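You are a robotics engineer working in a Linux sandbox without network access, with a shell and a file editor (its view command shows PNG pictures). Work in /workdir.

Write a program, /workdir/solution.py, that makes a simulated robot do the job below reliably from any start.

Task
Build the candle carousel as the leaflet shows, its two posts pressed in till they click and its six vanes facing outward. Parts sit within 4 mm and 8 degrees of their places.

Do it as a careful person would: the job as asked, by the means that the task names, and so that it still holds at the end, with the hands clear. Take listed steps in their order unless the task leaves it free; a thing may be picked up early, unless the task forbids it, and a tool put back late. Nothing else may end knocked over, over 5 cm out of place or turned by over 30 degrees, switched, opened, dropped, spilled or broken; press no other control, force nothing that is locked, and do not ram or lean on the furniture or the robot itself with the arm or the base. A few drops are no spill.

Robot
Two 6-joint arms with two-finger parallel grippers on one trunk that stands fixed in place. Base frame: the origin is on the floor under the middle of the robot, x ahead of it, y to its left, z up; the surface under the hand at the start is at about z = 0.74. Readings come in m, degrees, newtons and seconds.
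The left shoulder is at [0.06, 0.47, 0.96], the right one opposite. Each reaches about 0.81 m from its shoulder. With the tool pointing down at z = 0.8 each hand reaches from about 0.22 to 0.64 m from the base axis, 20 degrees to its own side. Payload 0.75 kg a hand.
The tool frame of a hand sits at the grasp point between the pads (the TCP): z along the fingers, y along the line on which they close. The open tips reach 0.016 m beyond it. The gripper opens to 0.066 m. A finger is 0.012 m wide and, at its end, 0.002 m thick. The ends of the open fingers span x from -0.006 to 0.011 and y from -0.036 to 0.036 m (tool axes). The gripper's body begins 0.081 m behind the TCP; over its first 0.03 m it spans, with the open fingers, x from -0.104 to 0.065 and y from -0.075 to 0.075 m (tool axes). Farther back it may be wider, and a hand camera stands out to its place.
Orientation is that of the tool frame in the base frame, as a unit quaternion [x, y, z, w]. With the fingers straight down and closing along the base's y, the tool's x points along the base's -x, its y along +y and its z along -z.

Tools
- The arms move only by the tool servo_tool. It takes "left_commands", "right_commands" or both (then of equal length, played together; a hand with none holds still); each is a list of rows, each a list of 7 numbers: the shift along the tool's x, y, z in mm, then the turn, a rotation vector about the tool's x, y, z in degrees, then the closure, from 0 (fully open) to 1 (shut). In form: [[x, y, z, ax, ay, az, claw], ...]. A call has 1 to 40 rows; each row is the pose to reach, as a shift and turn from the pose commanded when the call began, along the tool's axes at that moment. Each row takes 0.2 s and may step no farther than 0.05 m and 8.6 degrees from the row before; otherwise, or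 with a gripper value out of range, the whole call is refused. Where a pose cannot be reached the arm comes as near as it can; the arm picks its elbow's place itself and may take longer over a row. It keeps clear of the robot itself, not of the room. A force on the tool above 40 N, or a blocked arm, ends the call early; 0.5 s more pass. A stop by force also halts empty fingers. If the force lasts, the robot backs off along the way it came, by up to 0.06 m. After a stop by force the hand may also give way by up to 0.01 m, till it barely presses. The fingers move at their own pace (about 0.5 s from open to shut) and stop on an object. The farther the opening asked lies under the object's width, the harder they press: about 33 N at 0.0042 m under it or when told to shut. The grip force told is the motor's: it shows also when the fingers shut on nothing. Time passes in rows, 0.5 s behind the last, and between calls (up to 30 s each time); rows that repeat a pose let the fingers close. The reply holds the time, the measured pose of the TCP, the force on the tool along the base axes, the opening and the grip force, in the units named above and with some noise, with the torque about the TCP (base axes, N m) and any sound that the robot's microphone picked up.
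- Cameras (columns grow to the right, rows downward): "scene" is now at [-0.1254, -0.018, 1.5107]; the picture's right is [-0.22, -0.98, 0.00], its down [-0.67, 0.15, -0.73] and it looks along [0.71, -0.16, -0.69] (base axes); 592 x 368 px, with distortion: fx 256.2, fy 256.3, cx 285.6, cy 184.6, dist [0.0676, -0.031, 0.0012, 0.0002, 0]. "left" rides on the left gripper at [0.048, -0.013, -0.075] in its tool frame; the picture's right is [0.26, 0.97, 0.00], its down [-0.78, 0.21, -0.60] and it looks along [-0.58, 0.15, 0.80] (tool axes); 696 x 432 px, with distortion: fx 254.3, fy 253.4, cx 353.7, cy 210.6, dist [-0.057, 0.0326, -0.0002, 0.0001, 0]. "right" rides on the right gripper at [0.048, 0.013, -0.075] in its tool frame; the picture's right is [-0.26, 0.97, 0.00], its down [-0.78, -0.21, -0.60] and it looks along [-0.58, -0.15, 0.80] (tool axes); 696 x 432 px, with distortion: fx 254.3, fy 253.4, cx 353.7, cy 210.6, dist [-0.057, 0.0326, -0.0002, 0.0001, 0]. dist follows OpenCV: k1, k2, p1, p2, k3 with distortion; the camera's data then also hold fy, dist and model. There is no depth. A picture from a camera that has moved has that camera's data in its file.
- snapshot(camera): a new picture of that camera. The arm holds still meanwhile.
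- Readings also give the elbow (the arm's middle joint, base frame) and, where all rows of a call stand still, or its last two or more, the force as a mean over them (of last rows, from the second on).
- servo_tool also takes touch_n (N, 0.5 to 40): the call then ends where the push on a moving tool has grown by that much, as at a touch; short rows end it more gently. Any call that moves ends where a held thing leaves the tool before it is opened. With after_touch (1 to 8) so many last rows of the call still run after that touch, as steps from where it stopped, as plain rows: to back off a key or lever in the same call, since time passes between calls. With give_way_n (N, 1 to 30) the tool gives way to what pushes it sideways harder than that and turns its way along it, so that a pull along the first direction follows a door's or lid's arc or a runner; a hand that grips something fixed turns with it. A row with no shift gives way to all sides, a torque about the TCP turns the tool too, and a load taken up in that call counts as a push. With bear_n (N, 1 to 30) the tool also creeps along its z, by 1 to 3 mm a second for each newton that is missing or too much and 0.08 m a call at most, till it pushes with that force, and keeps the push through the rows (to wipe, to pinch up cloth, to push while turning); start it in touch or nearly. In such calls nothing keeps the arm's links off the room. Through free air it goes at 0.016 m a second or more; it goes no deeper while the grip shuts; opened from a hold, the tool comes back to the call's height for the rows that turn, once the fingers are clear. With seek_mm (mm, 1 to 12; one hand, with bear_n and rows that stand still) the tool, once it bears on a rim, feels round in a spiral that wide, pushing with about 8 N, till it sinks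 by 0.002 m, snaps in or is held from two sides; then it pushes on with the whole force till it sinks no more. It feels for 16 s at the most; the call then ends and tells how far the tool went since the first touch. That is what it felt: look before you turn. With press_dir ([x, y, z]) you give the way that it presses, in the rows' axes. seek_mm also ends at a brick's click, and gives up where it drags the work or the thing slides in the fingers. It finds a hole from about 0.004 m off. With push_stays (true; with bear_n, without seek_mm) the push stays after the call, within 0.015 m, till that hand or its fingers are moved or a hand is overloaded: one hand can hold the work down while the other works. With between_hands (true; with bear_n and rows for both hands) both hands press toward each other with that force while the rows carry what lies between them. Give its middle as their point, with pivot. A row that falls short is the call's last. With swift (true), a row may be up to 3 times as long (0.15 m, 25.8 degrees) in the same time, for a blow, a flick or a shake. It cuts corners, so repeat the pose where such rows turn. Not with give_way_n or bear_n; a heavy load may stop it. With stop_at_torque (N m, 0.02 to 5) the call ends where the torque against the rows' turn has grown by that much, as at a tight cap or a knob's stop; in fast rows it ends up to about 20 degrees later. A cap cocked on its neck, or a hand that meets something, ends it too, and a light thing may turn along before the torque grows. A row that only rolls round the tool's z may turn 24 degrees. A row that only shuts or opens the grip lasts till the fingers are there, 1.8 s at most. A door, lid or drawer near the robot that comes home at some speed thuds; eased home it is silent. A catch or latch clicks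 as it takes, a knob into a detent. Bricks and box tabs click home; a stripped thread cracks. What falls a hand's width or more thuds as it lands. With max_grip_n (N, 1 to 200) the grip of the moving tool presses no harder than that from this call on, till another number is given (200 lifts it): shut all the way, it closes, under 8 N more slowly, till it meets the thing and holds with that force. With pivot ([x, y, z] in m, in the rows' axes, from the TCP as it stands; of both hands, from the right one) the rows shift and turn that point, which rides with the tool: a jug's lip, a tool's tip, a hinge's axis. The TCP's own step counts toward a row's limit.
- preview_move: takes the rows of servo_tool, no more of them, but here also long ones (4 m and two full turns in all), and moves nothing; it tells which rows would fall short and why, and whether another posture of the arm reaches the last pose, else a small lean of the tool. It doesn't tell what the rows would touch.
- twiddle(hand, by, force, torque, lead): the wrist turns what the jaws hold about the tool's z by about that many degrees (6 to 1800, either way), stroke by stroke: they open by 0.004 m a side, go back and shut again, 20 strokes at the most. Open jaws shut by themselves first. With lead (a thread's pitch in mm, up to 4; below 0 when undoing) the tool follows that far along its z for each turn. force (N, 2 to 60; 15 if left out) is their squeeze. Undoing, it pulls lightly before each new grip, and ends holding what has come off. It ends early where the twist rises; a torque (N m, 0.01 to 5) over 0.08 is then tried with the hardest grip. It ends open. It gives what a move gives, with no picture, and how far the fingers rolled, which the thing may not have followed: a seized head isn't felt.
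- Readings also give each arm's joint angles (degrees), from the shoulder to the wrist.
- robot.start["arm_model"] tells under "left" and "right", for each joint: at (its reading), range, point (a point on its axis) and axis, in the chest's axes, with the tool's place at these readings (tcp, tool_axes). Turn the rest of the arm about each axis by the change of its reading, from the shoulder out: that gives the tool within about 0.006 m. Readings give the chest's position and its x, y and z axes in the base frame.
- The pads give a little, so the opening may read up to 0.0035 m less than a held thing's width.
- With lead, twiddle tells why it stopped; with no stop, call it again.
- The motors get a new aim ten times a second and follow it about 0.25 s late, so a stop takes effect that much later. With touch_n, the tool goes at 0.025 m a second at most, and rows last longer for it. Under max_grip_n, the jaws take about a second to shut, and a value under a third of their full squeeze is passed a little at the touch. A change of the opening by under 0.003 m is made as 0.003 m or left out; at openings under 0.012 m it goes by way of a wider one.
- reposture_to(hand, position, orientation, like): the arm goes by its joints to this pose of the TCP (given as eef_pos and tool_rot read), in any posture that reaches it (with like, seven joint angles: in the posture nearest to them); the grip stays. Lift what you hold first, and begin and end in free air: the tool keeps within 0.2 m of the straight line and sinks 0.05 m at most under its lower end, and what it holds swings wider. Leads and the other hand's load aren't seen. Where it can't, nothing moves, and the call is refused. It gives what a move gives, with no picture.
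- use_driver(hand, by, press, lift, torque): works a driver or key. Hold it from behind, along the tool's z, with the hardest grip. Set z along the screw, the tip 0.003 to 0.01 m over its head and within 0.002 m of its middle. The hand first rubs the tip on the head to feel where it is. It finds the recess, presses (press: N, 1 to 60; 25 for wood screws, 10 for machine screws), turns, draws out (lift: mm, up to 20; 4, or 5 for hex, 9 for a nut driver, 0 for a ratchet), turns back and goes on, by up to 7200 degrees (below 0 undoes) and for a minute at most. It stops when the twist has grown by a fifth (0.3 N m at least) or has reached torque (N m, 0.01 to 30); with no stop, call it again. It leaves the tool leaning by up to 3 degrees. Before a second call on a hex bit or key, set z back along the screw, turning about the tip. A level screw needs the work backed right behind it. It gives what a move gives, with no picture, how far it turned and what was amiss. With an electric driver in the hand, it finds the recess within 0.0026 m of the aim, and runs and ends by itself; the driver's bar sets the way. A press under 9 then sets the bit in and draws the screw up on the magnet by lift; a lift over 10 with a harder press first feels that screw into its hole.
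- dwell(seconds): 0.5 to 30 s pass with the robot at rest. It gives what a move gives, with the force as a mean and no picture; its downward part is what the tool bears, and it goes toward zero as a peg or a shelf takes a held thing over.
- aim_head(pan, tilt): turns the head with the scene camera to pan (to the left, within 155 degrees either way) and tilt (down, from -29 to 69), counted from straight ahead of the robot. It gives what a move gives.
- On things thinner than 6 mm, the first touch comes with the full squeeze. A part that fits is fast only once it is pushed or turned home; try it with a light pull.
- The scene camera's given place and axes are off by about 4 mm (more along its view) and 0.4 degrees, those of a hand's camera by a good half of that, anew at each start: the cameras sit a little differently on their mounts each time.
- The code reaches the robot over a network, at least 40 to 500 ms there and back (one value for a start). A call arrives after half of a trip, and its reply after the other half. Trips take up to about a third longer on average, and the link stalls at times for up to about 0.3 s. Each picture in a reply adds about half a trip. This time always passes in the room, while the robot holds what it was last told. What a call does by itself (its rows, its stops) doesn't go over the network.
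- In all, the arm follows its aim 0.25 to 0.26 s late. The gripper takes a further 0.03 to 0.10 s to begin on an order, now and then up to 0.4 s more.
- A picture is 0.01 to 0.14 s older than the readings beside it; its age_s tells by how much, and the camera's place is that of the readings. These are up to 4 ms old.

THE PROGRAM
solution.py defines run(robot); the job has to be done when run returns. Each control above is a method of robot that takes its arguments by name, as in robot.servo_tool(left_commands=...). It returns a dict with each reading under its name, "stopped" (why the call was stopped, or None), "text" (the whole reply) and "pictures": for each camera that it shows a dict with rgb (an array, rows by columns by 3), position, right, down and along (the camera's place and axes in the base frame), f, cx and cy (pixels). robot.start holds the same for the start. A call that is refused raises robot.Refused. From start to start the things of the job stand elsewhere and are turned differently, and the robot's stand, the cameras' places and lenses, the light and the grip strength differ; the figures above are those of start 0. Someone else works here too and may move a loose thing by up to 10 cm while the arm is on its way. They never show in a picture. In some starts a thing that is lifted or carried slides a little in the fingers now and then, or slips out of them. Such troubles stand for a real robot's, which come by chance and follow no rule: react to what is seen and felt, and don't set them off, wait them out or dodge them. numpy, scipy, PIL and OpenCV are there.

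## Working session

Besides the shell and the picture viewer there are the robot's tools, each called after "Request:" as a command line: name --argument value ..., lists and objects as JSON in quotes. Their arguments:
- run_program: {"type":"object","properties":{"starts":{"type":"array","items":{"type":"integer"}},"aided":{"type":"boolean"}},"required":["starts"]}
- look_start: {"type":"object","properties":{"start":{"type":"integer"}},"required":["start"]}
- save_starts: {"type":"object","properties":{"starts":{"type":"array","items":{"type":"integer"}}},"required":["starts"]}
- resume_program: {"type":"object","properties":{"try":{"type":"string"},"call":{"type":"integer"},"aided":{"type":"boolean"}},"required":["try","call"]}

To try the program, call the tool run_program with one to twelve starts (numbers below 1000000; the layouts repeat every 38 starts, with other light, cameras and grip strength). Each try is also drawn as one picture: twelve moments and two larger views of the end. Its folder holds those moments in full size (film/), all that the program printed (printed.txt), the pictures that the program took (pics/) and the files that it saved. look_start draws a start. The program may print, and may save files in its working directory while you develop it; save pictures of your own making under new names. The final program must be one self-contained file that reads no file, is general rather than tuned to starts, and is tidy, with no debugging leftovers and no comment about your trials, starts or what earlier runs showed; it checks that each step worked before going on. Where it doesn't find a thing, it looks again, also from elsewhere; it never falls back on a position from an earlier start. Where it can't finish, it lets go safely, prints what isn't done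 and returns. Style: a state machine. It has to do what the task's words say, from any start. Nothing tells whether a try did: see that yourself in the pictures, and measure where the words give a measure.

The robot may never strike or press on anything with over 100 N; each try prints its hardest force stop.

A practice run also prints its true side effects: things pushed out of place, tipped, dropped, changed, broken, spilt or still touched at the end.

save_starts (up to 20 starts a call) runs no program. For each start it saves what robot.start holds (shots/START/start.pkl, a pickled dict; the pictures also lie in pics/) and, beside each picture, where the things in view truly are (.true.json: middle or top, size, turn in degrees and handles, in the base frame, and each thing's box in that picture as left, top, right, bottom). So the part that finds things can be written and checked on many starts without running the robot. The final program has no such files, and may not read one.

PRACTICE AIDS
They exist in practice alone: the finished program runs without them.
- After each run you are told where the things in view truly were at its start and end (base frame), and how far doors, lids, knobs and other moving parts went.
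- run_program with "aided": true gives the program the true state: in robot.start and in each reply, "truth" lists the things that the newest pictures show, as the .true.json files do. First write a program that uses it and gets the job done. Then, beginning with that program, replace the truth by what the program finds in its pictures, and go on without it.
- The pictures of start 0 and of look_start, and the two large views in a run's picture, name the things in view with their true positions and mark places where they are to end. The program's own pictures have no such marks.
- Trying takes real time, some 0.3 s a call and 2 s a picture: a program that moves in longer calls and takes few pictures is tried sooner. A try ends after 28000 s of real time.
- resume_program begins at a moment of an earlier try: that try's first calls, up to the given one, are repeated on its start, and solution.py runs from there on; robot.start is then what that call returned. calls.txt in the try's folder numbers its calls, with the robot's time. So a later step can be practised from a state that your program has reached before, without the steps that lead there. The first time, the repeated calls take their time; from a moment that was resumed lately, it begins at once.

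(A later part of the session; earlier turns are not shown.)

```bash
cd /workdir && cat src/h_hands.py
```

```text
# ----------------------------------------------------------------------------- what the hands can do

RISE = 0.03 * Z
HANDOVER = 3.0  # what passing a part to the other hand costs, beside awkward postures and narrow room
SQUEEZE = collections.defaultdict(lambda: 200, tealight=10)
ANY_WAY = Rotation.from_quat(np.random.default_rng(0).normal(size=(1200, 4))).as_matrix()


def one_grasp(T, width):
    return Grasp(T[None], np.array([width]), np.zeros(1), np.ones(1, bool))


class Hands(Workshop):
    """The skills that the job is made of; each raises Trouble where it sees that it has not worked."""

    def clicks(self):
        return sum(arm.clicks for arm in self.arms)

    def lose(self, part, why):
        """Forgets where a part is, so that it will be looked for, first where it was last."""
        self.carry()
        self.parts.remove(part)
        self.lost.append(part)
        for arm in self.arms:
            arm.held = None if arm.held is part else arm.held
        for rider in self.riders(part):
            rider.parent = rider.seat = None
        raise Trouble(f"a {part.kind} {why}")

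    def widest(self, T, width, part, more=()):
        """How far the fingers may open round a part."""
        openings = np.minimum(width + np.array([1, 1.5, 2, 2.5]) * PLAY, FULL_OPENING)
        room = hand_room(np.array([T] * 4), openings, self.things(part) + list(more), 6 * MM)
        return openings[max(np.sum(np.cumprod(room > 5 * MM)) - 1, 0)]

    def reopen(self, arm, opening):
        """Changes an empty hand's opening, after taking it to where its fingers have room for that."""
        sweep = np.linspace(arm.opening, opening, 8)
        for make_room in (self.retreat, self.retreat, self.park):
            if hand_room(np.array([arm.tool()] * 8), sweep, self.things() + arm.other.bodies(), 8 * MM).min() < 6 * MM:
                make_room(arm)
        arm.grip(opening)

    def sight(self, arm, part, least):
        """Sees where the part that a hand is heading for lies now."""
        view = self.shoot(arm)
        if part.seat:
            self.survey([view], [part.parent] if part.parent.kind in PERIODS else ())
        self.carry()
        hold = holding((2.5, 2.5, 2.5 if part is arm.other.held else 1), 4, lever=part.T[:3, :3] @ part.shape.middle)
        merit, count = self.refit([part], [view], [hold], (8, 6, 4, 3, 2, 2))[0]
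        note(f"  sees {part.kind}", gap(part.T, part.prior) / U, "%.2f %d" % (merit, count))
        if merit < least and count > 12 and not part.seat and part is not arm.other.held:
            self.lose(part, "is not where it was")

    def approach(self, arm, part, G, within):
        """Brings the hand to the pose G on a part, steering by its camera."""
        planned = arm.venture = part.T @ G

        def goal():
            kept = shifted(planned, apply(part.T @ G, TIP) - apply(planned, TIP))
            return kept if strain(arm.solve(part.T @ G)) > strain(arm.solve(kept)) + 1 else part.T @ G

        self.travel(arm, arm.solve(backed(planned)))
        self.sight(arm, part, 0.45)
        for attempt in range(4):
            for _ in range(3):
                arm.line(backed(goal(), 0.012), speed=0.2)
                note("  at 12", gap(inv(goal()) @ arm.tool(), pose(p=-0.012 * Z))[:3] / MM)
                if norm((inv(goal()) @ arm.tool())[:2, 3]) < 3.5 * MM:
                    break
                arm.line(backed(goal(), 0.028))
            arm.line(goal(), speed=0.2)
            arm.relax()
            self.sight(arm, part, 0.35)
            off = apply(inv(goal()) @ arm.tool(), TIP) - TIP
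            note("  at 0", off / MM)
            if np.all(np.abs(off) < np.array(within) * MM * (1 + attempt / 4)):
                return
            arm.line(backed(goal(), 0.028))
        raise Trouble(f"the {arm.side} hand does not get to a {part.kind}")

    def close_on(self, arm, part, G, width):
        """Takes a part with the grasp G, and gives its pose in the tool frame."""
        self.reopen(arm, self.widest(part.T @ G, width, part, arm.other.bodies()))
        self.approach(arm, part, G, (2.2, 1.6 if part.seat else 2.2, 2.2))
        arm.grip(0, SQUEEZE[part.kind])
        note("  closed", arm.opening, gap(arm.tool(), part.T @ G) / U)
        if not -5.5 * MM < arm.opening - width < 3 * MM:
            self.let_go(arm, width, part)
            raise Trouble(f"the fingers missed a {part.kind}")
        off = gap(inv(part.T @ G) @ arm.tool() @ pose(p=TIP), pose(p=TIP)) * [1, 0, 1, 0, 1, 0]
        return inv(G @ nudged(pose(p=TIP), off) @ pose(p=-TIP))

    def let_go(self, arm, width, part, pause=False):
        """Opens and draws back; with `pause` the fingers first fence the part in, so that it does not roll off."""
        arm.relax()
        self.carry()
        arm.held, T = None, arm.tool()
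        if pause:
            arm.grip(width + 4 * MM)
            self.robot.dwell(seconds=1.5)
        arm.grip(self.widest(T, width, part, arm.other.bodies()))
        arm.line(backed(T, 0.012), backed(T), speed=0.2)

    def lift(self, arm, least):
        """Draws the held part straight up till it is clear of whatever it stands in or is threaded on."""
        self.carry()
        part, rises = arm.held, np.outer(np.arange(least, 0.07, 0.01), Z)
        room = clearance(part.shape, shifted(part.T, rises), self.things(part), 9 * MM)
        arm.line(shifted(arm.tool(), rises[np.argmax(room > 8 * MM)]), speed=0.15)

    def retreat(self, arm):
        """Takes a hand that is close to something a little way off, where it has the most room."""
        if arm_room(arm, arm.q[None], arm.opening, self.obstacles(arm), 0.015, arm.held)[0] > 0.014:
            return
        T = arm.tool()
        ways = unit(np.array([Z - T[:3, 2], -T[:3, 2], Z, *(0.6 * COMPASS + Z - T[:3, 2])]))
        T = shifted(T, ways[:, None] * np.array([[0.008], [0.018], [0.03]]))
        q = arm.solve(T)
        room = np.full(q.shape[:2], -1.0)
        on = np.abs(q - arm.q).max(2) < 30 * DEG
        room[on] = arm_room(arm, q[on], arm.opening, self.obstacles(arm), 0.015, arm.held)
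        best = np.argmax(room.sum(1) - 1e-4 * np.arange(len(ways)))
        if room[best, -1] > 2 * MM:
            arm.line(T[best, -1], speed=0.15)

    def free_spots(self, radius, *without):
        """Places on the mat that have room for something and that both arms can reach, the best first."""
        spots = grid((0.09, 0.015), (0.3, 0.015), (0, 1)) - X * 0.08
        spots = spots[spots[:, 0] > MAT[0] * MM + 0.02 + radius / 2]
        room = np.min([body.shape.distance(apply(inv(body.T), spots + Z * 0.01), 0.1)
                       for body in (Body(KIT_ITEMS, np.eye(4)), *self.parts) if body not in without], 0)
        far = np.max([norm(spots - arm.stand[:3, 3]) for arm in self.arms], 0)
        return spots[np.argsort(self.whim(10 * far + 80 * np.maximum(radius + 0.02 - room, 0)))[:12]]

    def shed(self, arm):
        """Lets go, just above the mat, of a part that cannot be laid down in a known way."""
        part, R = arm.held, euler("ZY", *(grid((180, 30), (45, 15)) * DEG).T) @ DOWN
        height = np.maximum(-((apply(part.grasp, part.shape.corners) - TIP) @ R[:, 2].T).min(0), 0.015)
        T = pose(R, self.free_spots(0.05, part)[:, None] + np.outer(height, Z) - R @ TIP).reshape(-1, 4, 4)
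        cost = reaching(arm, T, one_grasp(np.eye(4), 0.04), 0.05 * Z, self.things(part))[0]
        T = T[np.argmin(cost + np.linspace(0, 1, len(T)) + 30 * T[:, 2, 3])]
        self.park(arm.other)
        self.travel(arm, arm.solve(shifted(T, 0.05 * Z)))
        arm.line(T, speed=0.15)
        self.let_go(arm, part.width + PLAY, part)
        self.lose(part, "had to be left on the mat")

    def check_grip(self, arm):
        if arm.opening < 1.5 * MM and arm.held.width > 5 * MM:
            self.lose(arm.held, "slipped from the fingers")

    def made_out(self, arm, views):
        """Sees how the held part lies in the fingers, and tells whether that is clear."""
        self.check_grip(arm)
        before = arm.held.grasp
        merit = self.feel(arm, views)
        if self.state != "build_in": note("  holds %.2f" % merit, arm.opening, apply(inv(arm.held.grasp), TIP) / MM, inv(arm.held.grasp)[:3, 2])
        self.slid = (gap(arm.held.grasp, before) / U).round(1), round(merit, 2)
        return merit > (0.38 if arm.opening > arm.held.width - 6 * MM else 0.6)

    def check_hold(self, *arms):
        """Looks at the part in the first arm's hand, with the cameras of all of them."""
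        if not self.made_out(arms[0], [self.shoot(arm) for arm in arms]):
            raise Trouble(f"a {arms[0].held.kind} cannot be made out in the fingers")

    def pick(self, arm, part, G, width):
        self.park(arm.other)
        part.grasp, part.width = self.close_on(arm, part, G, width), width
        arm.held, part.parent, part.seat, part.clicked, part.failures = part, None, None, False, 0
        self.lift(arm, RISE[2])
        self.check_hold(arm)

    def hand_over(self, giver, G, width):
        """Passes the held part to the other hand, which takes it with the grasp G."""
        part, taker = giver.held, giver.other
        middle = self.deck.T[1, 3]
        places = [(x, middle + y, z) for x in (-0.14, -0.08) for y in (-0.1, 0, 0.1) for z in (0.13, 0.2, 0.27)]
        T = pose(ANY_WAY, np.array(places)[:, None] - ANY_WAY @ part.shape.middle).reshape(-1, 4, 4)
        q = np.array([giver.solve(T @ inv(part.grasp)), giver.solve(backed(T @ inv(part.grasp))),
                      taker.solve(T @ G), taker.solve(backed(T @ G))])
        cost = self.whim(strain(q).sum(0) / 2 + 4 * T[:, 2, 3] + 0.1 * norm(q[0] - giver.q))
        few = np.argsort(np.nan_to_num(cost, nan=np.inf))[:min(np.isfinite(cost).sum(), 400)]
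        for arm, postures in zip((giver, giver, taker, taker), q):
            few = few[arm_room(arm, postures[few], width + PLAY, self.things(part), 0.03, arm.held) > 0.025]
        if not len(few):
            raise Trouble(f"the hands find no place to pass a {part.kind}")
        note("meet", cost[few[0]], T[few[0], :3, 3] / MM, q[0, few[0]] / DEG, q[2, few[0]] / DEG)
        self.park(taker)
        self.travel(giver, q[0, few[0]])
        giver.relax()
        self.check_hold(giver)
        grasp = self.close_on(taker, part, G, width)
        giver.held, taker.held, given = None, part, part.width
        part.grasp, part.width, part.failures = grasp, width, 0
        self.let_go(giver, given, part)
        self.check_hold(taker, giver)
        self.park(giver)

    def resting_places(self, part):
        """Poses in which a part would lie free and steady on the mat, the best first."""
        R = attitudes(part.kind)
        height = R[:, 2] @ part.shape.middle - (part.shape.corners @ R[:, 2].T).min(0)
        R = R[height < height.min() + 1.5 * MM] if part.kind != "rotor" else R[R[:, 2, 2] > 0.85]
        R = (R[:, None] @ SYMMETRY[part.kind][::2, :3, :3]).reshape(-1, 3, 3)
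        R = R[self.chance.permutation(len(R))[:200]]
        lying = pose(R, -R @ part.shape.middle * [1, 1, 0] - np.outer((part.shape.corners @ R[:, 2].T).min(0), Z))
        T = shifted(lying, self.free_spots(part.shape.radius, part)[:, None] + 1 * MM * Z).reshape(-1, 4, 4)
        others = [Body(KIT_ITEMS, np.eye(4)), *(other for other in self.parts if other is not part)]
        on_mat = apply(T, part.shape.corners)[..., 0].min(1) > (MAT[0] + 15) * MM
        return T[on_mat][clearance(part.shape, T[on_mat], others, 0.012) > 0.01]

    def lay_down(self, arm):
        """Puts the held part on the mat, where it has room and both hands can reach it; tells whether it could."""
        part, T = arm.held, self.resting_places(arm.held)
        cost = reaching(arm, T, one_grasp(inv(part.grasp), part.width), RISE, self.things(part))[0]
        cost += np.linspace(0, 1, len(T))
        if not np.isfinite(cost.min()):
            return False
        goal = T[np.argmin(cost)]
        self.park(arm.other)
        self.travel(arm, arm.solve(shifted(goal, RISE) @ inv(part.grasp)))
        self.check_hold(arm)
        arm.line(shifted(goal, 6 * MM * Z) @ inv(part.grasp), speed=0.15)
        for _ in range(3):
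            self.carry()
            if part.T[2, 3] - goal[2, 3] > 0.5 * MM:
                arm.sink(-Z * (part.T[2, 3] - goal[2, 3] + 2.5 * MM))
        self.let_go(arm, part.width, part, pause=True)
        self.confirm(part, [self.shoot(arm)])
        return True

    def confirm(self, part, views, watched=()):
        """Sees where a part has come to rest."""
        hold = holding(3, 5, lever=part.T[:3, :3] @ part.shape.middle)
        self.survey(views, watched)
        merit, count = self.refit([part], views, [hold], (8, 6, 4, 3, 2, 2))[0]
        note(f"  rests", gap(part.T, part.prior) / U, "%.2f %d" % (merit, count), part.T[:3, 3] / MM, part.T[:3, 2] / DEG, "base", self.base_merit, gap(self.base.T, np.eye(4)) / U)
        if merit < 0.35 and count > 12:
            self.lose(part, "did not stay where it was put")

    def watch(self, arm, marks, more=()):
        """Brings the other hand's camera to where it sees some points, and gives the arms that look."""
        q = self.vantage(arm.other, marks, (arm.tool() @ arm.lens())[:3, 3], more)
        if q is None:
            return [arm]
        self.travel(arm.other, q)
        arm.other.relax()
        return [arm, arm.other]

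    def measure(self, arm, eyes, watched):
        """Sees how the held part, and what it is to go on, now lie."""
        views = [self.shoot(eye) for eye in eyes[::-1]]
        self.survey(views, watched)
        if not self.made_out(arm, views):
            raise Trouble(f"a {arm.held.kind} cannot be made out in the fingers")
        self.slid += ((gap(self.base.T, np.eye(4)) / U)[[0, 1, 5]].round(1), *(np.r_[part.T[:2, 2], yaw_of(part.T)].round(3) / DEG for part in watched))

    def enter(self, arm, eyes, watched, mouth):
        """Pecks till the held part has gone in; `mouth` gives its pose where it just begins to, and its leading point."""
        part, touching = arm.held, False

        def off(look):
            """How far the part is above the mouth, and beside it."""
            if look:
                self.measure(arm, eyes, watched)
            self.carry()
            T, point = mouth()
            miss = apply(part.T - T, point)
            return miss @ T[:3, 2], miss - T[:3, 2] * (miss @ T[:3, 2])

        for attempt in range(24 if part.kind == "bridge" else 13):
            T, up = mouth()[0], mouth()[0][:3, 2]
            if norm(off(False)[1]) > 0.02:
                break
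            height, lift = (-3.5 * MM, 9.5 * MM) if touching else (3.5 * MM, 6.5 * MM)
            arm.peck(shifted(T, up * height) @ inv(part.grasp), up * lift, touching)
            level, aside = off(touching or off(False)[0] < 1.2 * MM)
            note("  peck", attempt, round(height / MM, 1), np.r_[aside[:2], level] / MM, *self.slid)
            for _ in range(2):
                if -2.5 * MM < level < -0.8 * MM and norm(aside) < 3 * MM:
                    arm.sink(-4 * MM * up - 0.5 * aside, -1.5 * up)
                    level, aside = off(True)
                    note("    coax", np.r_[aside[:2], level] / MM, *self.slid)
            if level <= -2.5 * MM and norm(aside) < 4.5 * MM:
                return
            touching = attempt > 0 or level < 1.2 * MM or norm(aside) < 1 * MM
        raise Trouble(f"a {part.kind} does not find its way in")

    def push_home(self, arm, eyes, watched, home, within):
        """Slides the held part down till it is home or goes no farther, and tells how far above home it is."""
        part, last = arm.held, np.inf
        for force in (0, 2, 4, 6):
            self.carry()
            up, miss = home()[:3, 2], (part.T - home())[:3, 3]
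            if miss @ up < within or (last - miss @ up < 0.5 * MM and miss @ up < within + 1 * MM):
                break
            last = miss @ up
            arm.sink(-0.5 * miss - up * (0.5 * last + 1.5 * MM), -force * up)
            self.measure(arm, eyes, watched)
            note("  push", (part.T[:3, 3] - home()[:3, 3]) / MM, gap(part.T, home())[3:] / DEG, *self.slid)
        return (part.T - home())[:3, 3] @ up

    def press(self, post):
        """Presses on the top of a post that stands in its hole, with shut fingers, till it clicks."""
        tilts = np.arange(-40, 41, 8) * DEG
        axes = turn(Y, tilts) @ DOWN
        touching = TIP + np.outer(np.clip(-tilts / (16 * DEG), -1, 1), X * 4 * MM)  # the tips' lowest part
        hover = pose(axes, Z * (post.shape.high[2] + 4 * MM) - (axes @ touching[..., None])[..., 0])
        ways = Grasp(hover, np.zeros(len(hover)), 2 * tilts ** 2, None)
        costs = self.whim(np.array([reaching(arm, post.T @ TURNS, ways, -0.008 * Z, self.things(post))
                                    + ways.cost[:, None] for arm in self.arms]))
        if not np.isfinite(costs.min()):
            raise Trouble("no hand reaches the top of a post")
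        a, i, k = np.unravel_index(np.argmin(costs), costs.shape)
        arm, G = self.arms[a], TURNS[k] @ hover[i]
        note("press", arm.side, costs.min(), G[:3, 2])
        self.park(arm.other)
        self.reopen(arm, 0)
        before = self.clicks()
        self.approach(arm, post, G, (1.8, 1.4, 2.5))
        arm.sink(-Z * ((arm.tool() - post.T @ G)[2, 3] + 5 * MM))
        inward = unit((self.base.T - post.T)[:3, 3] * [1, 1, 0])
        for force in (6, 13, 20, 26, 31, 34):
            off = (arm.tool() - post.T @ G)[:3, 3] + 4 * MM * Z
            if self.clicks() == before and norm(off[:2]) < 4 * MM and off[2] > -6 * MM:
                arm.bear(force * (0.04 * inward - Z))
                post.failures += force == 34
                note("  bear", force, (arm.tool() - post.T @ G)[:3, 3] / MM + 4 * Z, arm.reply[arm.side + "_mean force"])
        arm.relax()
        post.clicked = self.clicks() > before
        arm.line(shifted(arm.tool(), 0.03 * Z))
        arm.grip(FULL_OPENING)
        if post.clicked:
            post.local = post.seat.T @ pose(post.local[:3, :3])
            self.survey([self.shoot(arm)], [post])
        else:
            self.confirm(post, [self.shoot(arm)])

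    def revolve(self, parent, by, shift=np.zeros(3)):
        """Turns the rotor or the hub about its axis, by as much of the angle as a hand can, and shifts it."""
        members = [parent] + self.riders(parent)
        obstacles = self.things(*members)
        for share in (1, 0.5, 0.25):
            arc = about(parent.T[:3, 3], turn(parent.T[:3, 2], np.linspace(0, by * share, 7)))
            arc, options = shifted(arc, np.linspace(0, shift, 7)), []
            for arm, member in itertools.product(self.arms, members):
                grasps, spins = GRASPS[member.kind], SYMMETRY[member.kind]
                around = obstacles + [other for other in members if other is not member]
                cost = self.whim(reaching(arm, member.T @ spins, grasps, 0 * Z, around) + grasps.cost[:, None]
                                 + (member is not parent) + 2 * ~grasps.firm[:, None])
                for n in np.argsort(cost, None)[:min(np.isfinite(cost).sum(), 40)]:
                    i, k = np.unravel_index(n, cost.shape)
                    G = spins[k] @ grasps.T[i]
                    later = reaching(arm, arc[2::2] @ member.T, one_grasp(G, grasps.width[i]), 0 * Z, obstacles).max()
                    if np.abs(np.diff(arm.solve(arc @ member.T @ G), axis=0)).max() < 40 * DEG:
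                        options.append((cost[i, k] + later, arm, member, G, grasps.width[i]))
            cost, arm, member, G, width = min(options, key=lambda option: option[0], default=[np.inf] * 5)
            if np.isfinite(cost):
                break
        else:
            raise Trouble(f"no hand can turn the {parent.kind}")
        note("revolve", parent.kind, by / DEG, share, arm.side, member.kind, cost, apply(G, TIP) / MM, (member.T @ G)[:3, 2])
        self.park(arm.other)
        self.close_on(arm, member, G, width)
        start = arm.tool()
        arm.line(*arc[1:] @ start, speed=0.3)
        turned = gap(arm.tool(), start)[3:] @ parent.T[:3, 2]
        parent.local = shifted(parent.local, shift) @ pose(turn(Z, turned))
        self.let_go(arm, width, member)
        self.survey([self.shoot(arm)], [parent])
        note("  turned", turned / DEG, yaw_of(parent.T) / DEG)
```

```bash
cd /workdir && cat src/i_job.py
```

```text
# ----------------------------------------------------------------------------- the job

# A place in the carousel: the kind of part, what it rides on, its pose there and how deep it goes in.
Seat = collections.namedtuple("Seat", "number kind parent T depth")
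Goal = collections.namedtuple("Goal", "T cost obstacles spin")
Picking = collections.namedtuple("Picking", "cost part arm grasp G width")
FOOT = np.vstack([TURNS[::4, :3, 0] * r + Z * z for r, z in ((5, 1), (5, 9), (14, 6))]) * MM  # points round a part's foot
MOST_SETBACKS = 16  # in one step
MOST_STATES = 600   # in the whole job


def seats():
    """The carousel's places, in the leaflet's order."""
    places = [("tealight", "base", (*at, 12), 0, 5) for at in RECESSES]
    places += [("post", "base", (*at, 5.3), 0, 11.7) for at in POST_HOLES[::-1]]
    places += [("rotor", "base", (0, 0, 3), 90, 14)]
    places += [("tree", "rotor", (*at, DISC_TOP - 6.2), 0, 6.2) for at in TREE_HOLES]
    places += [("bridge", "base", (0, 0, 123), 0, 10.8), ("hub", "base", (0, 0, 143), 90, 19)]
    places += [("vane", "hub", turn(Z, spin * DEG) @ (VANE_RING, 0, HUB_TOP - 15.1), spin, 15.1) for spin in range(0, 360, 60)]
    return [Seat(n, kind, parent, pose(turn(Z, spin * DEG), np.array(at) * MM), depth * MM)
            for n, (kind, parent, at, spin, depth) in enumerate(places)]


SEATS = seats()


def top_of(part):
    return apply(part.T, Z * part.shape.high[2])


class Builder(Hands):
    """The state machine: each state is a method that gives the next one."""

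    def __init__(self, robot):
        super().__init__(robot)
        self.located = False
        self.kind = None    # of the leaflet's step at hand
        self.target = None  # the seat that the held part is to go in, and its turn there
        self.turnings = collections.Counter()
        self.inspections = 0
        self.state, self.states = "choose", 0

    def built(self, kind):
        return [part for part in self.parts if part.kind == kind and part.seat]

    def loose(self, kind):
        return [part for part in self.parts if part.kind == kind and not part.seat]

    def open_seats(self, kind):
        taken = [part.seat.number for part in self.built(kind)]
        return [seat for seat in SEATS if seat.kind == kind and seat.number not in taken]

    def parent_of(self, seat):
        return self.base if seat.parent == "base" else self.built(seat.parent)[0]

    def home(self, seat):
        return self.parent_of(seat).T @ seat.T

    def holder(self):
        return next((arm for arm in self.arms if arm.held), None)

    def askew(self, kind, T):
        """How far the rotor or the hub is turned from the way the leaflet shows it."""
        return wrapped(yaw_of(T) - yaw_of(self.base.T) - 90 * DEG, PERIODS[kind])

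    def drift(self, part):
        """How far the hub stands beside the base's axis, as it does when the posts lean."""
        return (part.T - self.base.T)[:3, 3] * [1, 1, 0] * (part.kind == "hub")

    def crooked(self):
        """The rotor or the hub, if it bears all its parts and is worth setting straight."""
        return next((part for kind, riding in (("rotor", "tree"), ("hub", "vane")) for part in self.built(kind)
                     if (abs(self.askew(kind, part.T)) > 4 * DEG or norm(self.drift(part)) > 3 * MM)
                     and not self.open_seats(riding) and self.turnings[kind] < 5), None)

    def sits(self, part, seat):
        """Whether a part lies in a seat, but for a turn that leaves it looking the same."""
        off = gap(inv(self.home(seat)) @ part.T, np.eye(4))
        if norm(off[:3]) < 0.02: note("  seated", part.kind, off / U)
        above = 7 * MM if part.kind == "post" else 2.8 * MM
        beside = 7 * MM if part.kind in ("bridge", "hub") else 4.5 * MM
        tilt = angle(part.T[:3, 2], self.home(seat)[:3, 2])
        turned = norm(off[3:]) if part.kind == "vane" else 0
        return norm(off[:2]) < beside and -4 * MM < off[2] < above and tilt < 7 * DEG and turned < 20 * DEG

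    def settle(self, part):
        """Counts a part as built in, if it lies in an open seat."""
        for seat in self.open_seats(part.kind):
            if (seat.parent == "base" or self.built(seat.parent)) and self.sits(part, seat):
                part.seat, part.parent, part.failures = seat, self.parent_of(seat), 0
                part.local = inv(part.parent.T) @ part.T
                return True
        return False

    def likely(self, kind):
        """The poses at which a lost part of a kind is looked for first."""
        last = [part.T for part in self.lost if part.kind == kind]
        return last + [self.home(seat) for seat in self.open_seats(kind)
                       if last and (seat.parent == "base" or self.built(seat.parent))]

    def start_afresh(self):
        self.setbacks = 0
        for arm in self.arms:
            arm.mishaps = []

    def pegs(self, bridge):
        """The pose in which the tilted bridge just meets a post, first with its lower end and then with the other."""
        holes = np.c_[POST_HOLES, (0, 0)] * MM
        tops = np.array(sorted(map(top_of, self.built("post")), key=lambda top: -top @ bridge.T[:3, 1]))
        levels = (apply(bridge.T, holes) - tops)[:, 2]
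        lower = np.argmin(levels)
        k = lower if levels[lower] > -2.5 * MM else 1 - lower
        along = unit((tops[0] - tops[1]) * [1, 1, 0])
        R = np.array([np.cross(along, Z), along, Z]).T @ turn(X, (4 if lower else -4) * DEG)
        return pose(R, tops[k] - R @ holes[k]), holes[k]

    def goals(self, part, may_turn):
        """The poses in which a part could be built in next, some of them only after a turn of what it rides on."""
        vacant, like = self.open_seats(part.kind), SYMMETRY[part.kind]
        parent, found = self.parent_of(vacant[0]), []
        for seat in vacant:
            for spin in np.arange(-150, 181, 30) * DEG if may_turn and parent.kind in PERIODS else [0.0]:
                if spin and abs(spin) > PERIODS[parent.kind] / 2 + 31 * DEG and len(vacant) > 1:
                    continue
                T, obstacles = self.home(seat) @ like, self.things(part)
                cost = 1.5 * (np.abs(self.askew(part.kind, T)) > 10 * DEG) if part.kind in PERIODS else np.zeros(len(T))
                if spin:
                    turned, members = about(parent.T[:3, 3], turn(parent.T[:3, 2], spin)), [parent, *self.riders(parent)]
                    obstacles = self.things(part, *members) + [Body(body.shape, turned @ body.T) for body in members]
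                    T, cost = turned @ T, cost + 2 + abs(spin) + 0.5 * (abs(self.askew(parent.kind, turned @ parent.T)) > 0.2)
                found.append((seat, Goal(T, cost, obstacles, spin)))
        return found

    def endings(self, arm, grasps, goals, short=0.0):
        """The cost of each grasp (rows) for each pose of each goal (columns)."""
        return np.hstack([reaching(arm, shifted(goal.T, short * Z), grasps, Z * (seat.depth + 0.02), goal.obstacles, 1.8)
                          + goal.cost for seat, goal in goals])

    def prospects(self, kind, goals):
        """For each arm and grasp, the least cost of getting the part built in, and the goal where it then goes."""
        grasps, pairs = GRASPS[kind], pairings(kind)[0].min(2)
        firm = Grasp(*(values[grasps.firm] for values in grasps))
        cost, where = np.full((2, len(grasps.T)), np.inf), np.zeros((2, len(grasps.T)), int)
        for a, arm in enumerate(self.arms):
            endings = self.whim(self.endings(arm, firm, goals))
            cost[a, grasps.firm], where[a, grasps.firm] = endings.min(1), endings.argmin(1) // len(SYMMETRY[kind])
        cost += grasps.cost
        for _ in range(3):
            passed = HANDOVER + grasps.cost[:, None] + pairs + cost[::-1, None]
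            better = passed.min(2) < cost
            where = np.where(better, np.take_along_axis(where[::-1], passed.argmin(2), 1), where)
            cost = np.minimum(cost, passed.min(2))
        return cost, where

    def taking(self, part, *without):
        """The cost of each arm's grasps on a loose part, at each of its like turns; the fingers may brush the mat."""
        places, obstacles = shifted(part.T, 1.5 * MM * Z) @ SYMMETRY[part.kind], self.things(part, *without)
        return np.array([reaching(arm, places, GRASPS[part.kind], RISE, obstacles) for arm in self.arms])

    def picking(self, part, later):
        """The best way to pick a part up, given what each arm's grasps cost later on."""
        grasps, spins = GRASPS[part.kind], SYMMETRY[part.kind]
        cost = self.whim(self.taking(part) + later[..., None])
        a, i, k = np.unravel_index(np.argmin(cost), cost.shape)
        return Picking(cost[a, i, k], part, a, i, spins[k] @ grasps.T[i], grasps.width[i])

    # ------------------------------------------------------------------------- the states

    def choose(self):
        """Finds what is to be done next."""
        self.carry()
        self.kind = next((kind for kind in COUNTS if self.open_seats(kind)), None)
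        if not self.located:
            return "look_round"
        if self.holder():
            return "deliver" if self.holder().held.kind == self.kind else "set_down"
        if self.lost:
            return "seek"
        if not all(post.clicked for post in self.built("post")):
            return "click"
        if self.crooked():
            return "align"
        if self.kind is None:
            return "inspect"
        return "fetch" if self.loose(self.kind) else "take_stock"

    def look_round(self):
        for arm in self.arms:
            arm.follow([arm.rest])
        for pan, tilt in ((0, 52), (-10, 46), (10, 56)):
            self.robot.aim_head(pan=pan, tilt=tilt)
            self.located = self.find_kit()
            if self.located:
                return "choose"
        raise Trouble("the mat with the base is not in sight")

    def take_stock(self):
        """Looks over the whole bench for the parts that are not known."""
        views, spots = [], grid((0.24, 0.04), (0.42, 0.04), (0, 1))
        spots = spots[LEAFLET.distance(spots + Z * 0.015, 0.01) > 0]
        for count, distances in ((9, (0.22, 0.27)), (4, (0.18, 0.24))):
            for arm in self.arms:
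                self.park(arm.other)
                self.reopen(arm, FULL_OPENING)
                self.tour(arm, spots[spots[:, 1] * SHOULDERS[arm.side][1] > -0.01] + Z * 0.015, distances, count, views)
            kinds = sorted(COUNTS, key=lambda kind: kind not in ("post", "tree", "bridge"))
            if all([self.search(kind, views, spots, self.likely(kind)) for kind in kinds]):
                break
        note([(p.kind, np.rint(p.T[:3, 3] / MM).tolist()) for p in self.parts])
        self.unknown, self.lost, self.kit.shape = [], [], BENCH
        for part in self.loose(self.kind):
            self.settle(part)
        if self.open_seats(self.kind) and not self.loose(self.kind):
            raise Trouble(f"a {self.kind} is not found")
        return "choose"

    def seek(self):
        """Looks for a lost part round where it was last seen, and else all over the bench."""
        lost = self.lost[-1]
        near = apply(lost.T, lost.shape.middle) * [1, 1, 0]
        views, spots = [], near + grid((0.12, 0.04), (0.12, 0.04), (0, 1))
        for arm in sorted(self.arms, key=lambda arm: norm(arm.stand[:3, 3] - near)):
            self.park(arm.other)
            self.reopen(arm, FULL_OPENING)
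            self.tour(arm, spots + Z * 0.015, (0.18, 0.24), 4, views)
            self.survey(views, self.built("rotor") + self.built("hub"))
            if self.search(lost.kind, views, spots, self.likely(lost.kind)):
                note("  found", self.parts[-1].T[:3, 3] / MM, self.parts[-1].T[:3, 2], lost.T[:3, 3] / MM)
                self.lost.pop()
                self.settle(self.parts[-1])
                return "choose"
        return "take_stock"

    def fetch(self):
        """Picks up the part that is easiest to build in, or first turns what it is to ride on."""
        parts = self.loose(self.kind)
        parts = [part for part in parts if norm((part.T - self.base.T)[:2, 3]) < 0.09] or parts
        goals = self.goals(parts[0], may_turn=True)
        later, where = self.prospects(self.kind, goals)
        later = np.minimum(later, 40 + GRASPS[self.kind].cost)
        best = min((self.picking(part, later) for part in parts), key=lambda picking: picking.cost)
        note("fetch", self.kind, self.arms[best.arm].side, best.cost, best.part.T[:3, 3] / MM, apply(best.G, TIP) / MM, best.G[:3, 2], (best.part.T @ best.G)[:3, 2])
        if not np.isfinite(best.cost):
            return "make_way"
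        seat, goal = goals[where[best.arm, best.grasp]]
        if goal.spin and best.cost < 40:
            self.revolve(self.parent_of(seat), goal.spin)
            return "choose"
        self.pick(self.arms[best.arm], best.part, best.G, best.width)
        return "deliver"

    def make_way(self):
        """Picks up a loose part that keeps the hands from the one that is due, to put it aside."""
        options = [(np.inf, ())]
        for part in self.loose(self.kind):
            near = [other for other in self.parts if not other.seat and other is not part]
            near.sort(key=lambda other: norm((other.T - part.T)[:2, 3]))
            for blockers in (some for n in (1, 2, 4) for some in itertools.combinations(near[:4], n)):
                options.append((self.taking(part, *blockers).min() + 6 * len(blockers), blockers))
        pickings = []
        for blocker in min(options, key=lambda option: option[0])[1]:
            grasps, places = GRASPS[blocker.kind], self.resting_places(blocker)
            places = places[::1 + len(places) // 60]
            later = [reaching(arm, places, grasps, RISE, self.things(blocker)).min(1, initial=np.inf) for arm in self.arms]
            pickings.append(self.picking(blocker, grasps.cost + later))
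        best = min(pickings, key=lambda picking: picking.cost, default=None)
        if best is None or not np.isfinite(best.cost):
            raise Trouble(f"no hand reaches a {self.kind}")
        note("aside", best.part.kind, self.arms[best.arm].side, best.cost, best.part.T[:3, 3] / MM, apply(best.G, TIP) / MM, best.G[:3, 2])
        self.pick(self.arms[best.arm], best.part, best.G, best.width)
        self.setbacks += 1
        return "set_down"

    def set_down(self):
        if not self.lay_down(self.holder()):
            self.shed(self.holder())
        return "choose"

    def deliver(self):
        """Builds the held part in, or else passes it to the other hand, or else puts it down."""
        arm = self.holder()
        part, grasps = arm.held, GRASPS[arm.held.kind]
        goals, held = self.goals(part, may_turn=False), one_grasp(inv(part.grasp), part.width)
        direct = self.whim(self.endings(arm, held, goals, 2 * MM)[0])
        direct += np.inf if part.width < 0.005 or part.failures > 1 else 0
        others = pairings(part.kind)[1][None] @ grasps.T[:, None]
        passed = np.full(others.shape[:2], np.inf)
        if direct.min() > HANDOVER and part.kind != "tealight":
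            later = self.prospects(part.kind, goals)[0][self.arms.index(arm.other)]
            passed = self.whim(HANDOVER + later[:, None] + meeting(held.T[0], part.width, others, grasps.width[:, None]))
        note("deliver", direct.min(), passed.min())
        if min(direct.min(), passed.min()) > 30:
            self.setbacks += 1
            return "set_down"
        if passed.min() < direct.min():
            i, k = np.unravel_index(np.argmin(passed), passed.shape)
            self.hand_over(arm, others[i, k], grasps.width[i])
            return "deliver"
        n, k = divmod(np.argmin(direct), len(SYMMETRY[part.kind]))
        self.target = goals[n][0], SYMMETRY[part.kind][k]
        return "build_in"

    def build_in(self):
        """Brings the held part over its place, threads it in, lets go and sees that it sits."""
        arm, (seat, spin) = self.holder(), self.target
        part, parent, clicks = arm.held, self.parent_of(seat), self.clicks()
        watched = [parent] if parent.kind in PERIODS else self.built("rotor")

        def home():
            return self.home(seat) @ spin

        def mouth():
            if part.kind in ("bridge", "hub"):
                return pose(home()[:3, :3], top_of(self.built("rotor")[0])), np.zeros(3)
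            return home() @ pose(p=Z * seat.depth), np.zeros(3)

        arm.venture = home() @ inv(part.grasp)
        part.failures += 1
        self.park(arm.other)
        self.travel(arm, arm.solve(mouth()[0] @ pose(p=Z * 0.025) @ inv(part.grasp)))
        arm.line(mouth()[0] @ pose(p=Z * 0.012) @ inv(part.grasp))
        arm.relax()
        marks = apply(mouth()[0], np.vstack([FOOT, np.array(COLOURS[part.kind][1]) * MM]))
        if part.kind == "bridge":
            marks = np.vstack([marks] + [top_of(post) + FOOT[::3] for post in self.built("post")])
        eyes = self.watch(arm, marks, hand_bodies(arm.venture, arm.opening + PLAY))
        self.measure(arm, eyes, watched)
        note("  above", eyes[-1].side, *self.slid)
        self.enter(arm, eyes, watched, mouth)
        if part.kind == "bridge":
            watched = self.built("post")
            arm.line(shifted(self.pegs(part)[0], Z * 0.008) @ inv(part.grasp), speed=0.1)
            arm.relax()
            self.measure(arm, eyes, watched)
            self.enter(arm, eyes, watched, lambda: self.pegs(part))
        above = self.push_home(arm, eyes, watched, home, (3 if part.kind == "post" else 1.3) * MM)
        if above > max(seat.depth - 7 * MM, 2.8 * MM):
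            raise Trouble(f"a {part.kind} sticks on its way in")
        self.let_go(arm, part.width, part)
        part.clicked = self.clicks() > clicks
        self.confirm(part, [self.shoot(eye) for eye in eyes], watched)
        if not self.settle(part):
            raise Trouble(f"a {part.kind} does not sit in its place")
        self.start_afresh()
        return "choose"

    def click(self):
        """Presses a post home. One that stays silent under the full force twice stands upside down."""
        post = next(post for post in self.built("post") if not post.clicked)
        self.press(post)
        if not post.clicked:
            if post.failures > 1:
                post.T, post.seat, post.parent = pose(post.T[:3, :3] @ turn(X, np.pi), top_of(post)), None, None
            raise Trouble("a post did not click")
        self.start_afresh()
        return "choose"

    def align(self):
        """Sets the rotor or the hub the way the leaflet shows it."""
        part = self.crooked()
        self.turnings[part.kind] += 1
        self.revolve(part, -self.askew(part.kind, part.T), -self.drift(part))
        return "choose"

    def inspect(self):
        """Looks at the finished carousel from all round; what has come out of its place is built in again."""
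        views, spinning = [], self.built("rotor") + self.built("hub")
        for arm in self.arms:
            self.park(arm.other)
            self.reopen(arm, FULL_OPENING)
            for kind in ("tree", "vane"):
                marks = np.array([apply(part.T, Z * 0.025) for part in self.built(kind)])
                q = self.vantage(arm, marks, views[-1].T[:3, 3] if views else marks.mean(0) + Z)
                if q is not None:
                    self.travel(arm, q)
                    views.append(self.shoot(arm))
        self.survey(views, spinning)
        self.inspections += 1
        for part in [part for kind in ("tealight", "tree", "vane") for part in self.built(kind)]:
            self.confirm(part, views)
            if not self.sits(part, part.seat):
                part.seat = part.parent = None
        self.carry()
        done = not self.crooked() and not self.undone()
        note("inspected", [(p.kind, (p.T[:3, 3] / MM).round(1).tolist(), round(yaw_of(p.T) / DEG, 1)) for p in (self.base, *spinning)])
        return "wind_up" if done or self.inspections > 2 else "choose"

    def undone(self):
        missing = [f"{kind} ({len(self.open_seats(kind))} missing)" for kind in COUNTS if self.open_seats(kind)]
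        return missing + ["post (no click)" for post in self.built("post") if not post.clicked]

    def mend(self):
        """Gets the hands clear after a trouble, and sees whether a held part is still there."""
        for arm in self.arms:
            arm.relax()
            if arm.held:
                self.check_grip(arm)
            elif arm.claw == 1 and arm.opening > 0.5 * MM:
                arm.grip(arm.opening + PLAY)
        for arm in sorted(self.arms, key=lambda arm: arm.held is not None):
            with contextlib.suppress(Trouble):
                if arm.held and clearance(arm.held.shape, arm.held.T[None], self.things(arm.held), 0.01)[0] < 4 * MM:
                    self.lift(arm, 0.01)
            with contextlib.suppress(Trouble):
                self.retreat(arm)
        arm = self.holder()
        return "examine" if arm and not self.made_out(arm, [self.shoot(arm)]) else "choose"

    def examine(self):
        """Looks at a doubtfully held part in the open, with both cameras."""
        arm = self.holder()
        self.park(arm.other)
        self.park(arm)
        eyes = self.watch(arm, apply(arm.tool(), TIP) + 3 * FOOT - 0.015 * Z)
        if not self.made_out(arm, [self.shoot(eye) for eye in eyes]):
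            self.shed(arm)
        return "choose"

    def wind_up(self):
        """Puts down what is held, takes the hands away and tells what is not done."""
            self.mend()
        for _ in range(3):
                if self.holder():
                    self.set_down()
        for arm in self.arms:
                self.park(arm)
        print("Not done: " + ", ".join(self.undone()) if self.undone() else "The carousel is built.")
        return None

    def run(self):
        while self.state:
            self.states += 1
            for arm in self.arms:
                arm.venture = None
            try:
                self.state = getattr(self, self.state)()
            except Exception as trouble:
                if not isinstance(trouble, Trouble): note(traceback.format_exc())
                print(f"{self.state}: {trouble}")
                for arm in self.arms:
                    arm.mishaps += [] if arm.venture is None else [arm.venture]
                self.setbacks += 1
                self.state = "mend"
            if self.state and (self.setbacks > MOST_SETBACKS or self.states > MOST_STATES):
                self.state = "wind_up"
            checkpoint(self)
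```

```bash
cd /workdir && cat dev/spy.py dev/go.py dev/cfg.py dev/build.py dev/rs.py dev/nv.py dev/dry.py dev/p1.py dev/ed.py; ls runs | tail -30
```

```text
import pickle, time, os, traceback, copy
np.set_printoptions(precision=2, suppress=True, linewidth=200)
U = np.array([MM] * 3 + [DEG] * 3)
class Spy:
    """dev: logs every call"""
    def __init__(s, robot):
        s.r, s.start, s.n, s.log, s.Refused, s.t, s.truth = robot, robot.start, 0, [], robot.Refused, 0, robot.start.get('truth')
    def __getattr__(s, name):
        if name.startswith('__'): raise AttributeError(name)
        def call(**kw):
            out = getattr(s.r, name)(**kw); s.n += 1; s.t = out.get('time_s', s.t)
            if out.get('truth'): s.truth = out['truth']
            s.log.append((s.n, name, kw, {k: v for k, v in out.items() if k not in ('pictures',)}))
            extra = [l for l in out['text'].split('\n') if l and l.split(':')[0].replace('left_', '').replace('right_', '') not in
                     ('time_s', 'eef_pos', 'tool_rot', 'contact_force', 'wrist_torque', 'grip_width', 'grasp_force', 'joint angles', 'elbow', 'mean force', 'chest position', 'chest axes', 'head pan, tilt') and 'allow a turn' not in l and not l.startswith('stops so far')]
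            if extra and name != 'snapshot': note(f'   [{s.n}] {name}:', ' | '.join(extra)[:400])
            return out
        return call
def overlay(v, bodies, others=(), s=2, crop=None, flip=True):
    im = cv2.resize(v.rgb[..., ::-1], None, fx=s, fy=s, interpolation=cv2.INTER_CUBIC)
    for b in bodies:
        _, P, t, w = v.edges_of(b, (*bodies, *others))
        for (u, vv), ww in zip((v.project(P)[0] + .5) * s - .5, w): cv2.circle(im, (int(u * 16), int(vv * 16)), 16 if s > 1.5 else 10, (255, 0, 255) if ww > .5 else (255, 100, 0), -1, cv2.LINE_AA, 4)
    if crop is not None:
        c, r = crop; c = np.clip(np.array(c), r, v.size - r); im = im[int((c[1] - r) * s):int((c[1] + r) * s), int((c[0] - r) * s):int((c[0] + r) * s)]
    return im[::-1, ::-1].copy() if flip else im
SHOTS = {}
_shoot = Workshop.shoot
def shoot(self, arm):
    v = _shoot(self, arm); v.n = self.robot.n
    SHOTS[v.n] = dict(side=arm.side, T=v.T.copy(), q=arm.q.copy(), tool=arm.tool(), opening=arm.opening, parts=[(p.kind, p.T.copy()) for p in self.parts],
                      screens=[([*FINGERS, PALM, UPPER_ARM, FOREARM, DECK].index(b.shape), b.T.copy(), b.halo) for b in v.screens])
    return v
Workshop.shoot = shoot
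def named():
    out = {id(v): k for k, v in globals().items() if isinstance(v, (Shape, type)) and not k.startswith('_')}
    out.update({id(v): f'SHAPES[{k!r}]' for k, v in SHAPES.items()}); out.update({id(v): f'FINGERS[{k}]' for k, v in enumerate(FINGERS)})
    return out
def dump(shop):
    names = named()
    class Pk(pickle.Pickler):
        def persistent_id(s, o):
            if o is shop.robot: return 'ROBOT'
            if isinstance(o, View): return 'None'
            if isinstance(o, dict) and 'pictures' in o: return repr({k: v for k, v in o.items() if k not in ('pictures', 'truth')}).replace('array', 'np.array')
            return names.get(id(o))
    with open(f'state_{shop.robot.n:04d}.pkl', 'wb') as f: Pk(f).dump(shop)
def restore(robot, run, n):
    class Up(pickle.Unpickler):
        def persistent_load(s, name): return robot if name == 'ROBOT' else eval(name, globals())
    robot.n = n
    robot.start = dict(robot.start, pictures=pickle.load(open(f'/workdir/shots/{int(run.split("start")[1]) % 38}/start.pkl', 'rb'))['pictures'])
    return Up(open(f'/workdir/runs/{run}/state_{n:04d}.pkl', 'rb')).load()
def finish(robot):
    pickle.dump(dict(calls=robot.log, shots=SHOTS), open('log.pkl', 'wb'))
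def note(*a):
    with open('notes.txt', 'a') as f: print(*[f'{x:.3f}' if isinstance(x, float) else x for x in a], file=f)
_print = print
def print(*a, **k):
    if not k: note('!!', *a)
    _print(*a, **k)
def checkpoint(shop):
    dump(shop); note(f'== {shop.state} n={shop.robot.n} t={shop.robot.t} cpu={time.process_time():.0f}')
    if STOP(shop): shop.state = None
def run(robot):
    try:
        robot = Spy(robot); shop = restore(robot, *FROM) if FROM else Builder(robot)
        if FROM: PREP(shop)
        shop.run()
    except Exception: traceback.print_exc(file=__import__('sys').stdout)
    finish(robot); note('peak MB', __import__('resource').getrusage(0).ru_maxrss // 1024)
FROM = None
STOP = lambda shop: shop.setbacks > 7
def PREP(shop): pass
import sys,glob
s=''.join(open(f).read().rstrip('\n')+'\n\n\n' for f in sorted(glob.glob('/workdir/src/[a-z]*_*.py'))).rstrip('\n')+'\n'
for a in sys.argv[1:]: s+='\n\n'+open(f'/workdir/dev/{a}.py').read()
open('/workdir/solution.py','w').write(s); compile(s,'s','exec'); print(len(s.splitlines()),'lines')
"""offline access to a saved state: s=state(run,n)"""
import sys; __name__='p'; exec(open('dev/p1.py').read())
def state(run,n):
    class Up(pickle.Unpickler):
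        def persistent_load(s,name): return Fake() if name=='ROBOT' else eval(name,globals())
    return Up(open(f'/workdir/runs/{run}/state_{n:04d}.pkl','rb')).load()
"""nv.py RUN A B [-v]: the notes between the checkpoints of calls A and B, shortened"""
import sys,re,numpy as np
run,a,b=sys.argv[1],int(sys.argv[2]),int(sys.argv[3]); v='-v' in sys.argv; n=0; out=[]; insp=False
for l in open(f'/workdir/runs/{run}/notes.txt'):
    l=l.rstrip(); m=re.match(r'== (\w+) n=(\d+)',l)
    if m:
        n=int(m[2]); insp=m[1]=='inspect'
        if a<=n<=b and m[1] not in('choose','deliver','build_in'): out.append(f'\n#{n} {m[1]}:')
        continue
    if not a<=n<b or l.startswith("[('"): continue
    k=l.split()[0] if l.split() else ''
    if not v and k in('at','sees','deliver','meet'): continue
    if not v and (k=='rests' and insp or k=='seated' and insp): continue
    l=re.sub(r'-?\d+\.\d*(e-?\d+)?',lambda m:('%.2f' if k in('holds','sees') and 0<abs(float(m[0]))<1 else '%.1f')%float(m[0]) if not 0<float(m[0])<.05 or k not in('closed','holds') else '%.0fmm'%(1000*float(m[0])),l)
    l=re.sub(r' +',' ',l).replace('[ ','[').replace(' ]',']').replace('.0 ',' ').replace('.0]',']').replace('-0 ','0 ').replace('-0]','0]')
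    g=re.findall(r'\[[^\]]*\]',l)
    if not v:
        if k=='peck': l=' p'+g[0]+('' if '-3.5 [' in l[:16] else '^')
        elif k=='coax': l=' coax'+g[0]
        elif k=='push': l=' push'+g[0]+g[1]
        elif k=='above': l=' above '+l.split()[1]+' '+''.join(g[1:])
        elif 'out of reach' in l: l=' OOR'
        elif k=='seated': l=' seat'+g[0]
        elif k=='holds': l=' h'+l.split()[1]
        elif k=='fetch': l=l[:l.index('[')]+g[0]+g[1]+g[3]
        elif k=='closed': l=' closed '+l.split()[1]
        elif k=='rests': l=' rests'+g[1]+' m'+l.split(']')[1].split('[')[0]+' b'+'[%s %s %s]'%tuple(np.array(g[-1][1:-1].split())[[0,1,5]])
        elif k=='bear': l=' b'+l.split()[1]+g[0]+g[1].split()[-1]
    out.append(l if k in('peck','coax','push','bear','closed','holds','at') and not v else '\n'+l if k in('!!','press') or v else ' |'+l)
print(''.join(out))
"""dry.py RUN N [x y]: the state machine from a saved state with a perfect robot and no pictures; optionally moves a tealight"""
exec(open('dev/rs.py').read())
import traceback
LOG=[]
def note(*a):
    if a[0] in('fetch','aside','revolve','press','deliver') or 'Traceback' in str(a[0]): LOG.append(a)
def checkpoint(s):
    for a in LOG:
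        if a[0]=='fetch': print('\n%s %s %.1f'%(a[1],a[2][0],a[3]),np.rint(a[5]).astype(int),a[7].round(1),end=' ')
        elif a[0]=='deliver': print('d%.1f/%.1f'%a[1:3],end=' ')
        elif a[0]=='revolve': print('rev %d*%s %s %s %.1f'%(a[2],a[3],a[4][0],a[5],a[6]),end=' ')
        elif a[0]=='press': print('press %.1f'%a[2],end=' ')
        else: print(*a,end=' ')
    LOG.clear(); sys.stdout.flush()
    if s.setbacks>5: s.state=None
CALLS=[0]
class Fake(Fake):
    def dwell(s,**k): pass
def send(arm,goals):
    q=arm.q
    for aim in goals:
        for _ in range(3): q=np.clip(q,aim-lead(q,1),aim-lead(q,-1))
    arm.aim=np.array(goals[-1]); arm.q=q; CALLS[0]+=1
def grip(arm,opening,force=200):
    arm.claw=float(np.clip(1-opening/FULL_OPENING,0,1)); arm.opening=opening; CALLS[0]+=1
    if opening==0 and S.state!='click': arm.opening=S.w-.001
def bear(arm,force): arm.clicks+=norm(force)>15; arm.reply={arm.side+'_mean force':0}
Arm.send,Arm.grip,Arm.bear=send,grip,bear; Arm.relax=lambda arm:None
_close=Hands.close_on
def close_on(s,arm,part,G,width): s.w=width; return _close(s,arm,part,G,width)
Hands.close_on=close_on
def refit(s,parts,*a,**k):
    for p in parts: p.prior=p.T
    return [(1,100)]*len(parts)
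def shoot(s,arm): CALLS[0]+=1; return Frame(arm.tool()@arm.lens())
Workshop.shoot=shoot; Workshop.refit=refit; Workshop.find_spin=lambda *a:None; Workshop.feel=lambda s,*a:(s.carry(),1)[1]
def push_home(s,arm,eyes,watched,home,within): arm.line(home()@inv(arm.held.grasp)); return 0
Hands.push_home=push_home
def confirm(s,part,*a):
    if s.state=='set_down': print('laid',(apply(part.T,part.shape.middle)/MM).round(),part.T[:3,2].round(1),end=' ')
Hands.confirm=confirm
def upgraded(old):
    s=Builder(Fake()); s.deck.T=old.deck.T; s.unknown=[]; s.kit.shape=BENCH; s.located=True
    for a,b in zip(s.arms,old.arms): a.stand,a.errors,a.doubt,a.q,a.opening=b.stand,b.errors,b.doubt,b.q,b.opening; a.aim=a.q
    for p in old.parts:
        p=Part(p.kind,p.T)
        if p.kind=='tree' and p.T[2,2]>.9: p.T[2,3]=.009
        if s.has_room(p): s.parts.append(p)
    return s
if sys.argv[0].endswith('dry.py'):
    S=upgraded(state(sys.argv[1],int(sys.argv[2]))); t=time.time()
    if len(sys.argv)>3:
        S.loose('tealight')[-1].T=pose(p=(float(sys.argv[3])*MM,float(sys.argv[4])*MM,0))
    def take_stock(s): s.setbacks=9; print('\nmissing',s.kind); return 'choose'
    Builder.take_stock=take_stock
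    S.run(); pickle.dump([(p.kind,p.T) for p in S.parts],open('/tmp/dry.pkl','wb')); print('calls',CALLS,'cpu %.0f'%(time.time()-t))
exec(open('dev/lib2.py').read())
def note(*a): pass
class Fake:
    start=pickle.load(open('shots/3/start.pkl','rb'))
def staged(by,upto,bx=.48,spin=0):
    """a builder with all seats before `upto` filled and the racked parts at home"""
    s=Builder(Fake()); s.deck.T=inv(pose(p=(bx,by,MAT_HEIGHT))); s.unknown=[]; s.kit.shape=BENCH
    for a in s.arms: a.stand=s.deck.T@a.shoulder; a.q=a.rest
    for seat in SEATS[:upto]:
        p=Part(seat.kind,s.home(seat)@pose(turn(Z,spin*(seat.kind in PERIODS)))); p.seat,p.parent,p.clicked=seat,s.parent_of(seat),True; p.local=inv(p.parent.T)@p.T; s.parts.append(p)
    for kind in ('post','tree','bridge','rotor'):
        for *at,_ in RACKED[kind][:COUNTS[kind]-len(s.built(kind))]: s.parts.append(Part(kind,pose(p=np.array(at)*MM)))
    if not s.built('hub'): s.parts.append(Part('hub',pose(p=(.015,.175,0))))
    return s
def desc(G): return '%s/%s'%(np.rint(apply(G,TIP)/MM).astype(int),G[:3,2].round(1))
def chain(s,kind,part,verbose=True):
    grasps,spins=GRASPS[kind],SYMMETRY[kind]; goals=s.goals(part,True); later,where=s.prospects(kind,goals); best=(np.inf,)
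    for a,arm in enumerate(s.arms):
        c=reaching(arm,part.T@spins,grasps,RISE,s.things(part)); t=c+later[a][:,None]; i,k=np.unravel_index(np.argmin(t),t.shape)
        if t[i,k]<best[0]: best=(t[i,k],a,i,c[i,k])
    if len(best)==1: return 'none'
    tot,a,i,c=best; out='%.1f pick %s %.1f %s'%(tot,'LR'[a],c,desc(grasps.T[i])); pairs=pairings(kind)[0].min(2); spin=goals[where[a,i]][1].spin
    for _ in range(3):
        p=HANDOVER+grasps.cost[i]+pairs[i]+later[1-a]
        if p.min()<=later[a,i]+1e-9: j=np.argmin(p); out+=' >%.1f %s'%(pairs[i,j],desc(grasps.T[j])); a,i=1-a,j
    return out+' end %.1f spin %d'%(later[a,i],spin/DEG)
if __name__=='__main__':
  for kind,upto in eval(sys.argv[1]):
    for by in (-.158,-.108,-.058,-.008,.042):
        s=staged(by,upto); t=time.time(); print(kind,upto,by,chain(s,kind,s.loose(kind)[-1]),'%.0fs'%(time.time()-t))
def sub(f,a,b):
    f='/workdir/src/'+f+'.py'; s=open(f).read(); assert s.count(a)==1,(f,a,s.count(a)); open(f,'w').write(s.replace(a,b))
def between(f,a,b,new):
    f='/workdir/src/'+f+'.py'; s=open(f).read(); assert s.count(a)==1,(f,a,s.count(a)); i=s.index(a); j=s.index(b,i) if b else len(s); open(f,'w').write(s[:i]+new+s[j:])
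018_start11
018_start36
019_start0
019_start3
020_start0
020_start3
021_start3
022_start3
023_start3
024_start3
025_start3
026_start3
027_start0
027_start10
027_start19
027_start2
027_start31
027_start9
028_start46
028_start52
029_start38
029_start40
029_start41
029_start43
029_start55
029_start57
029_start64
029_start69
029_start84
029_start90
```

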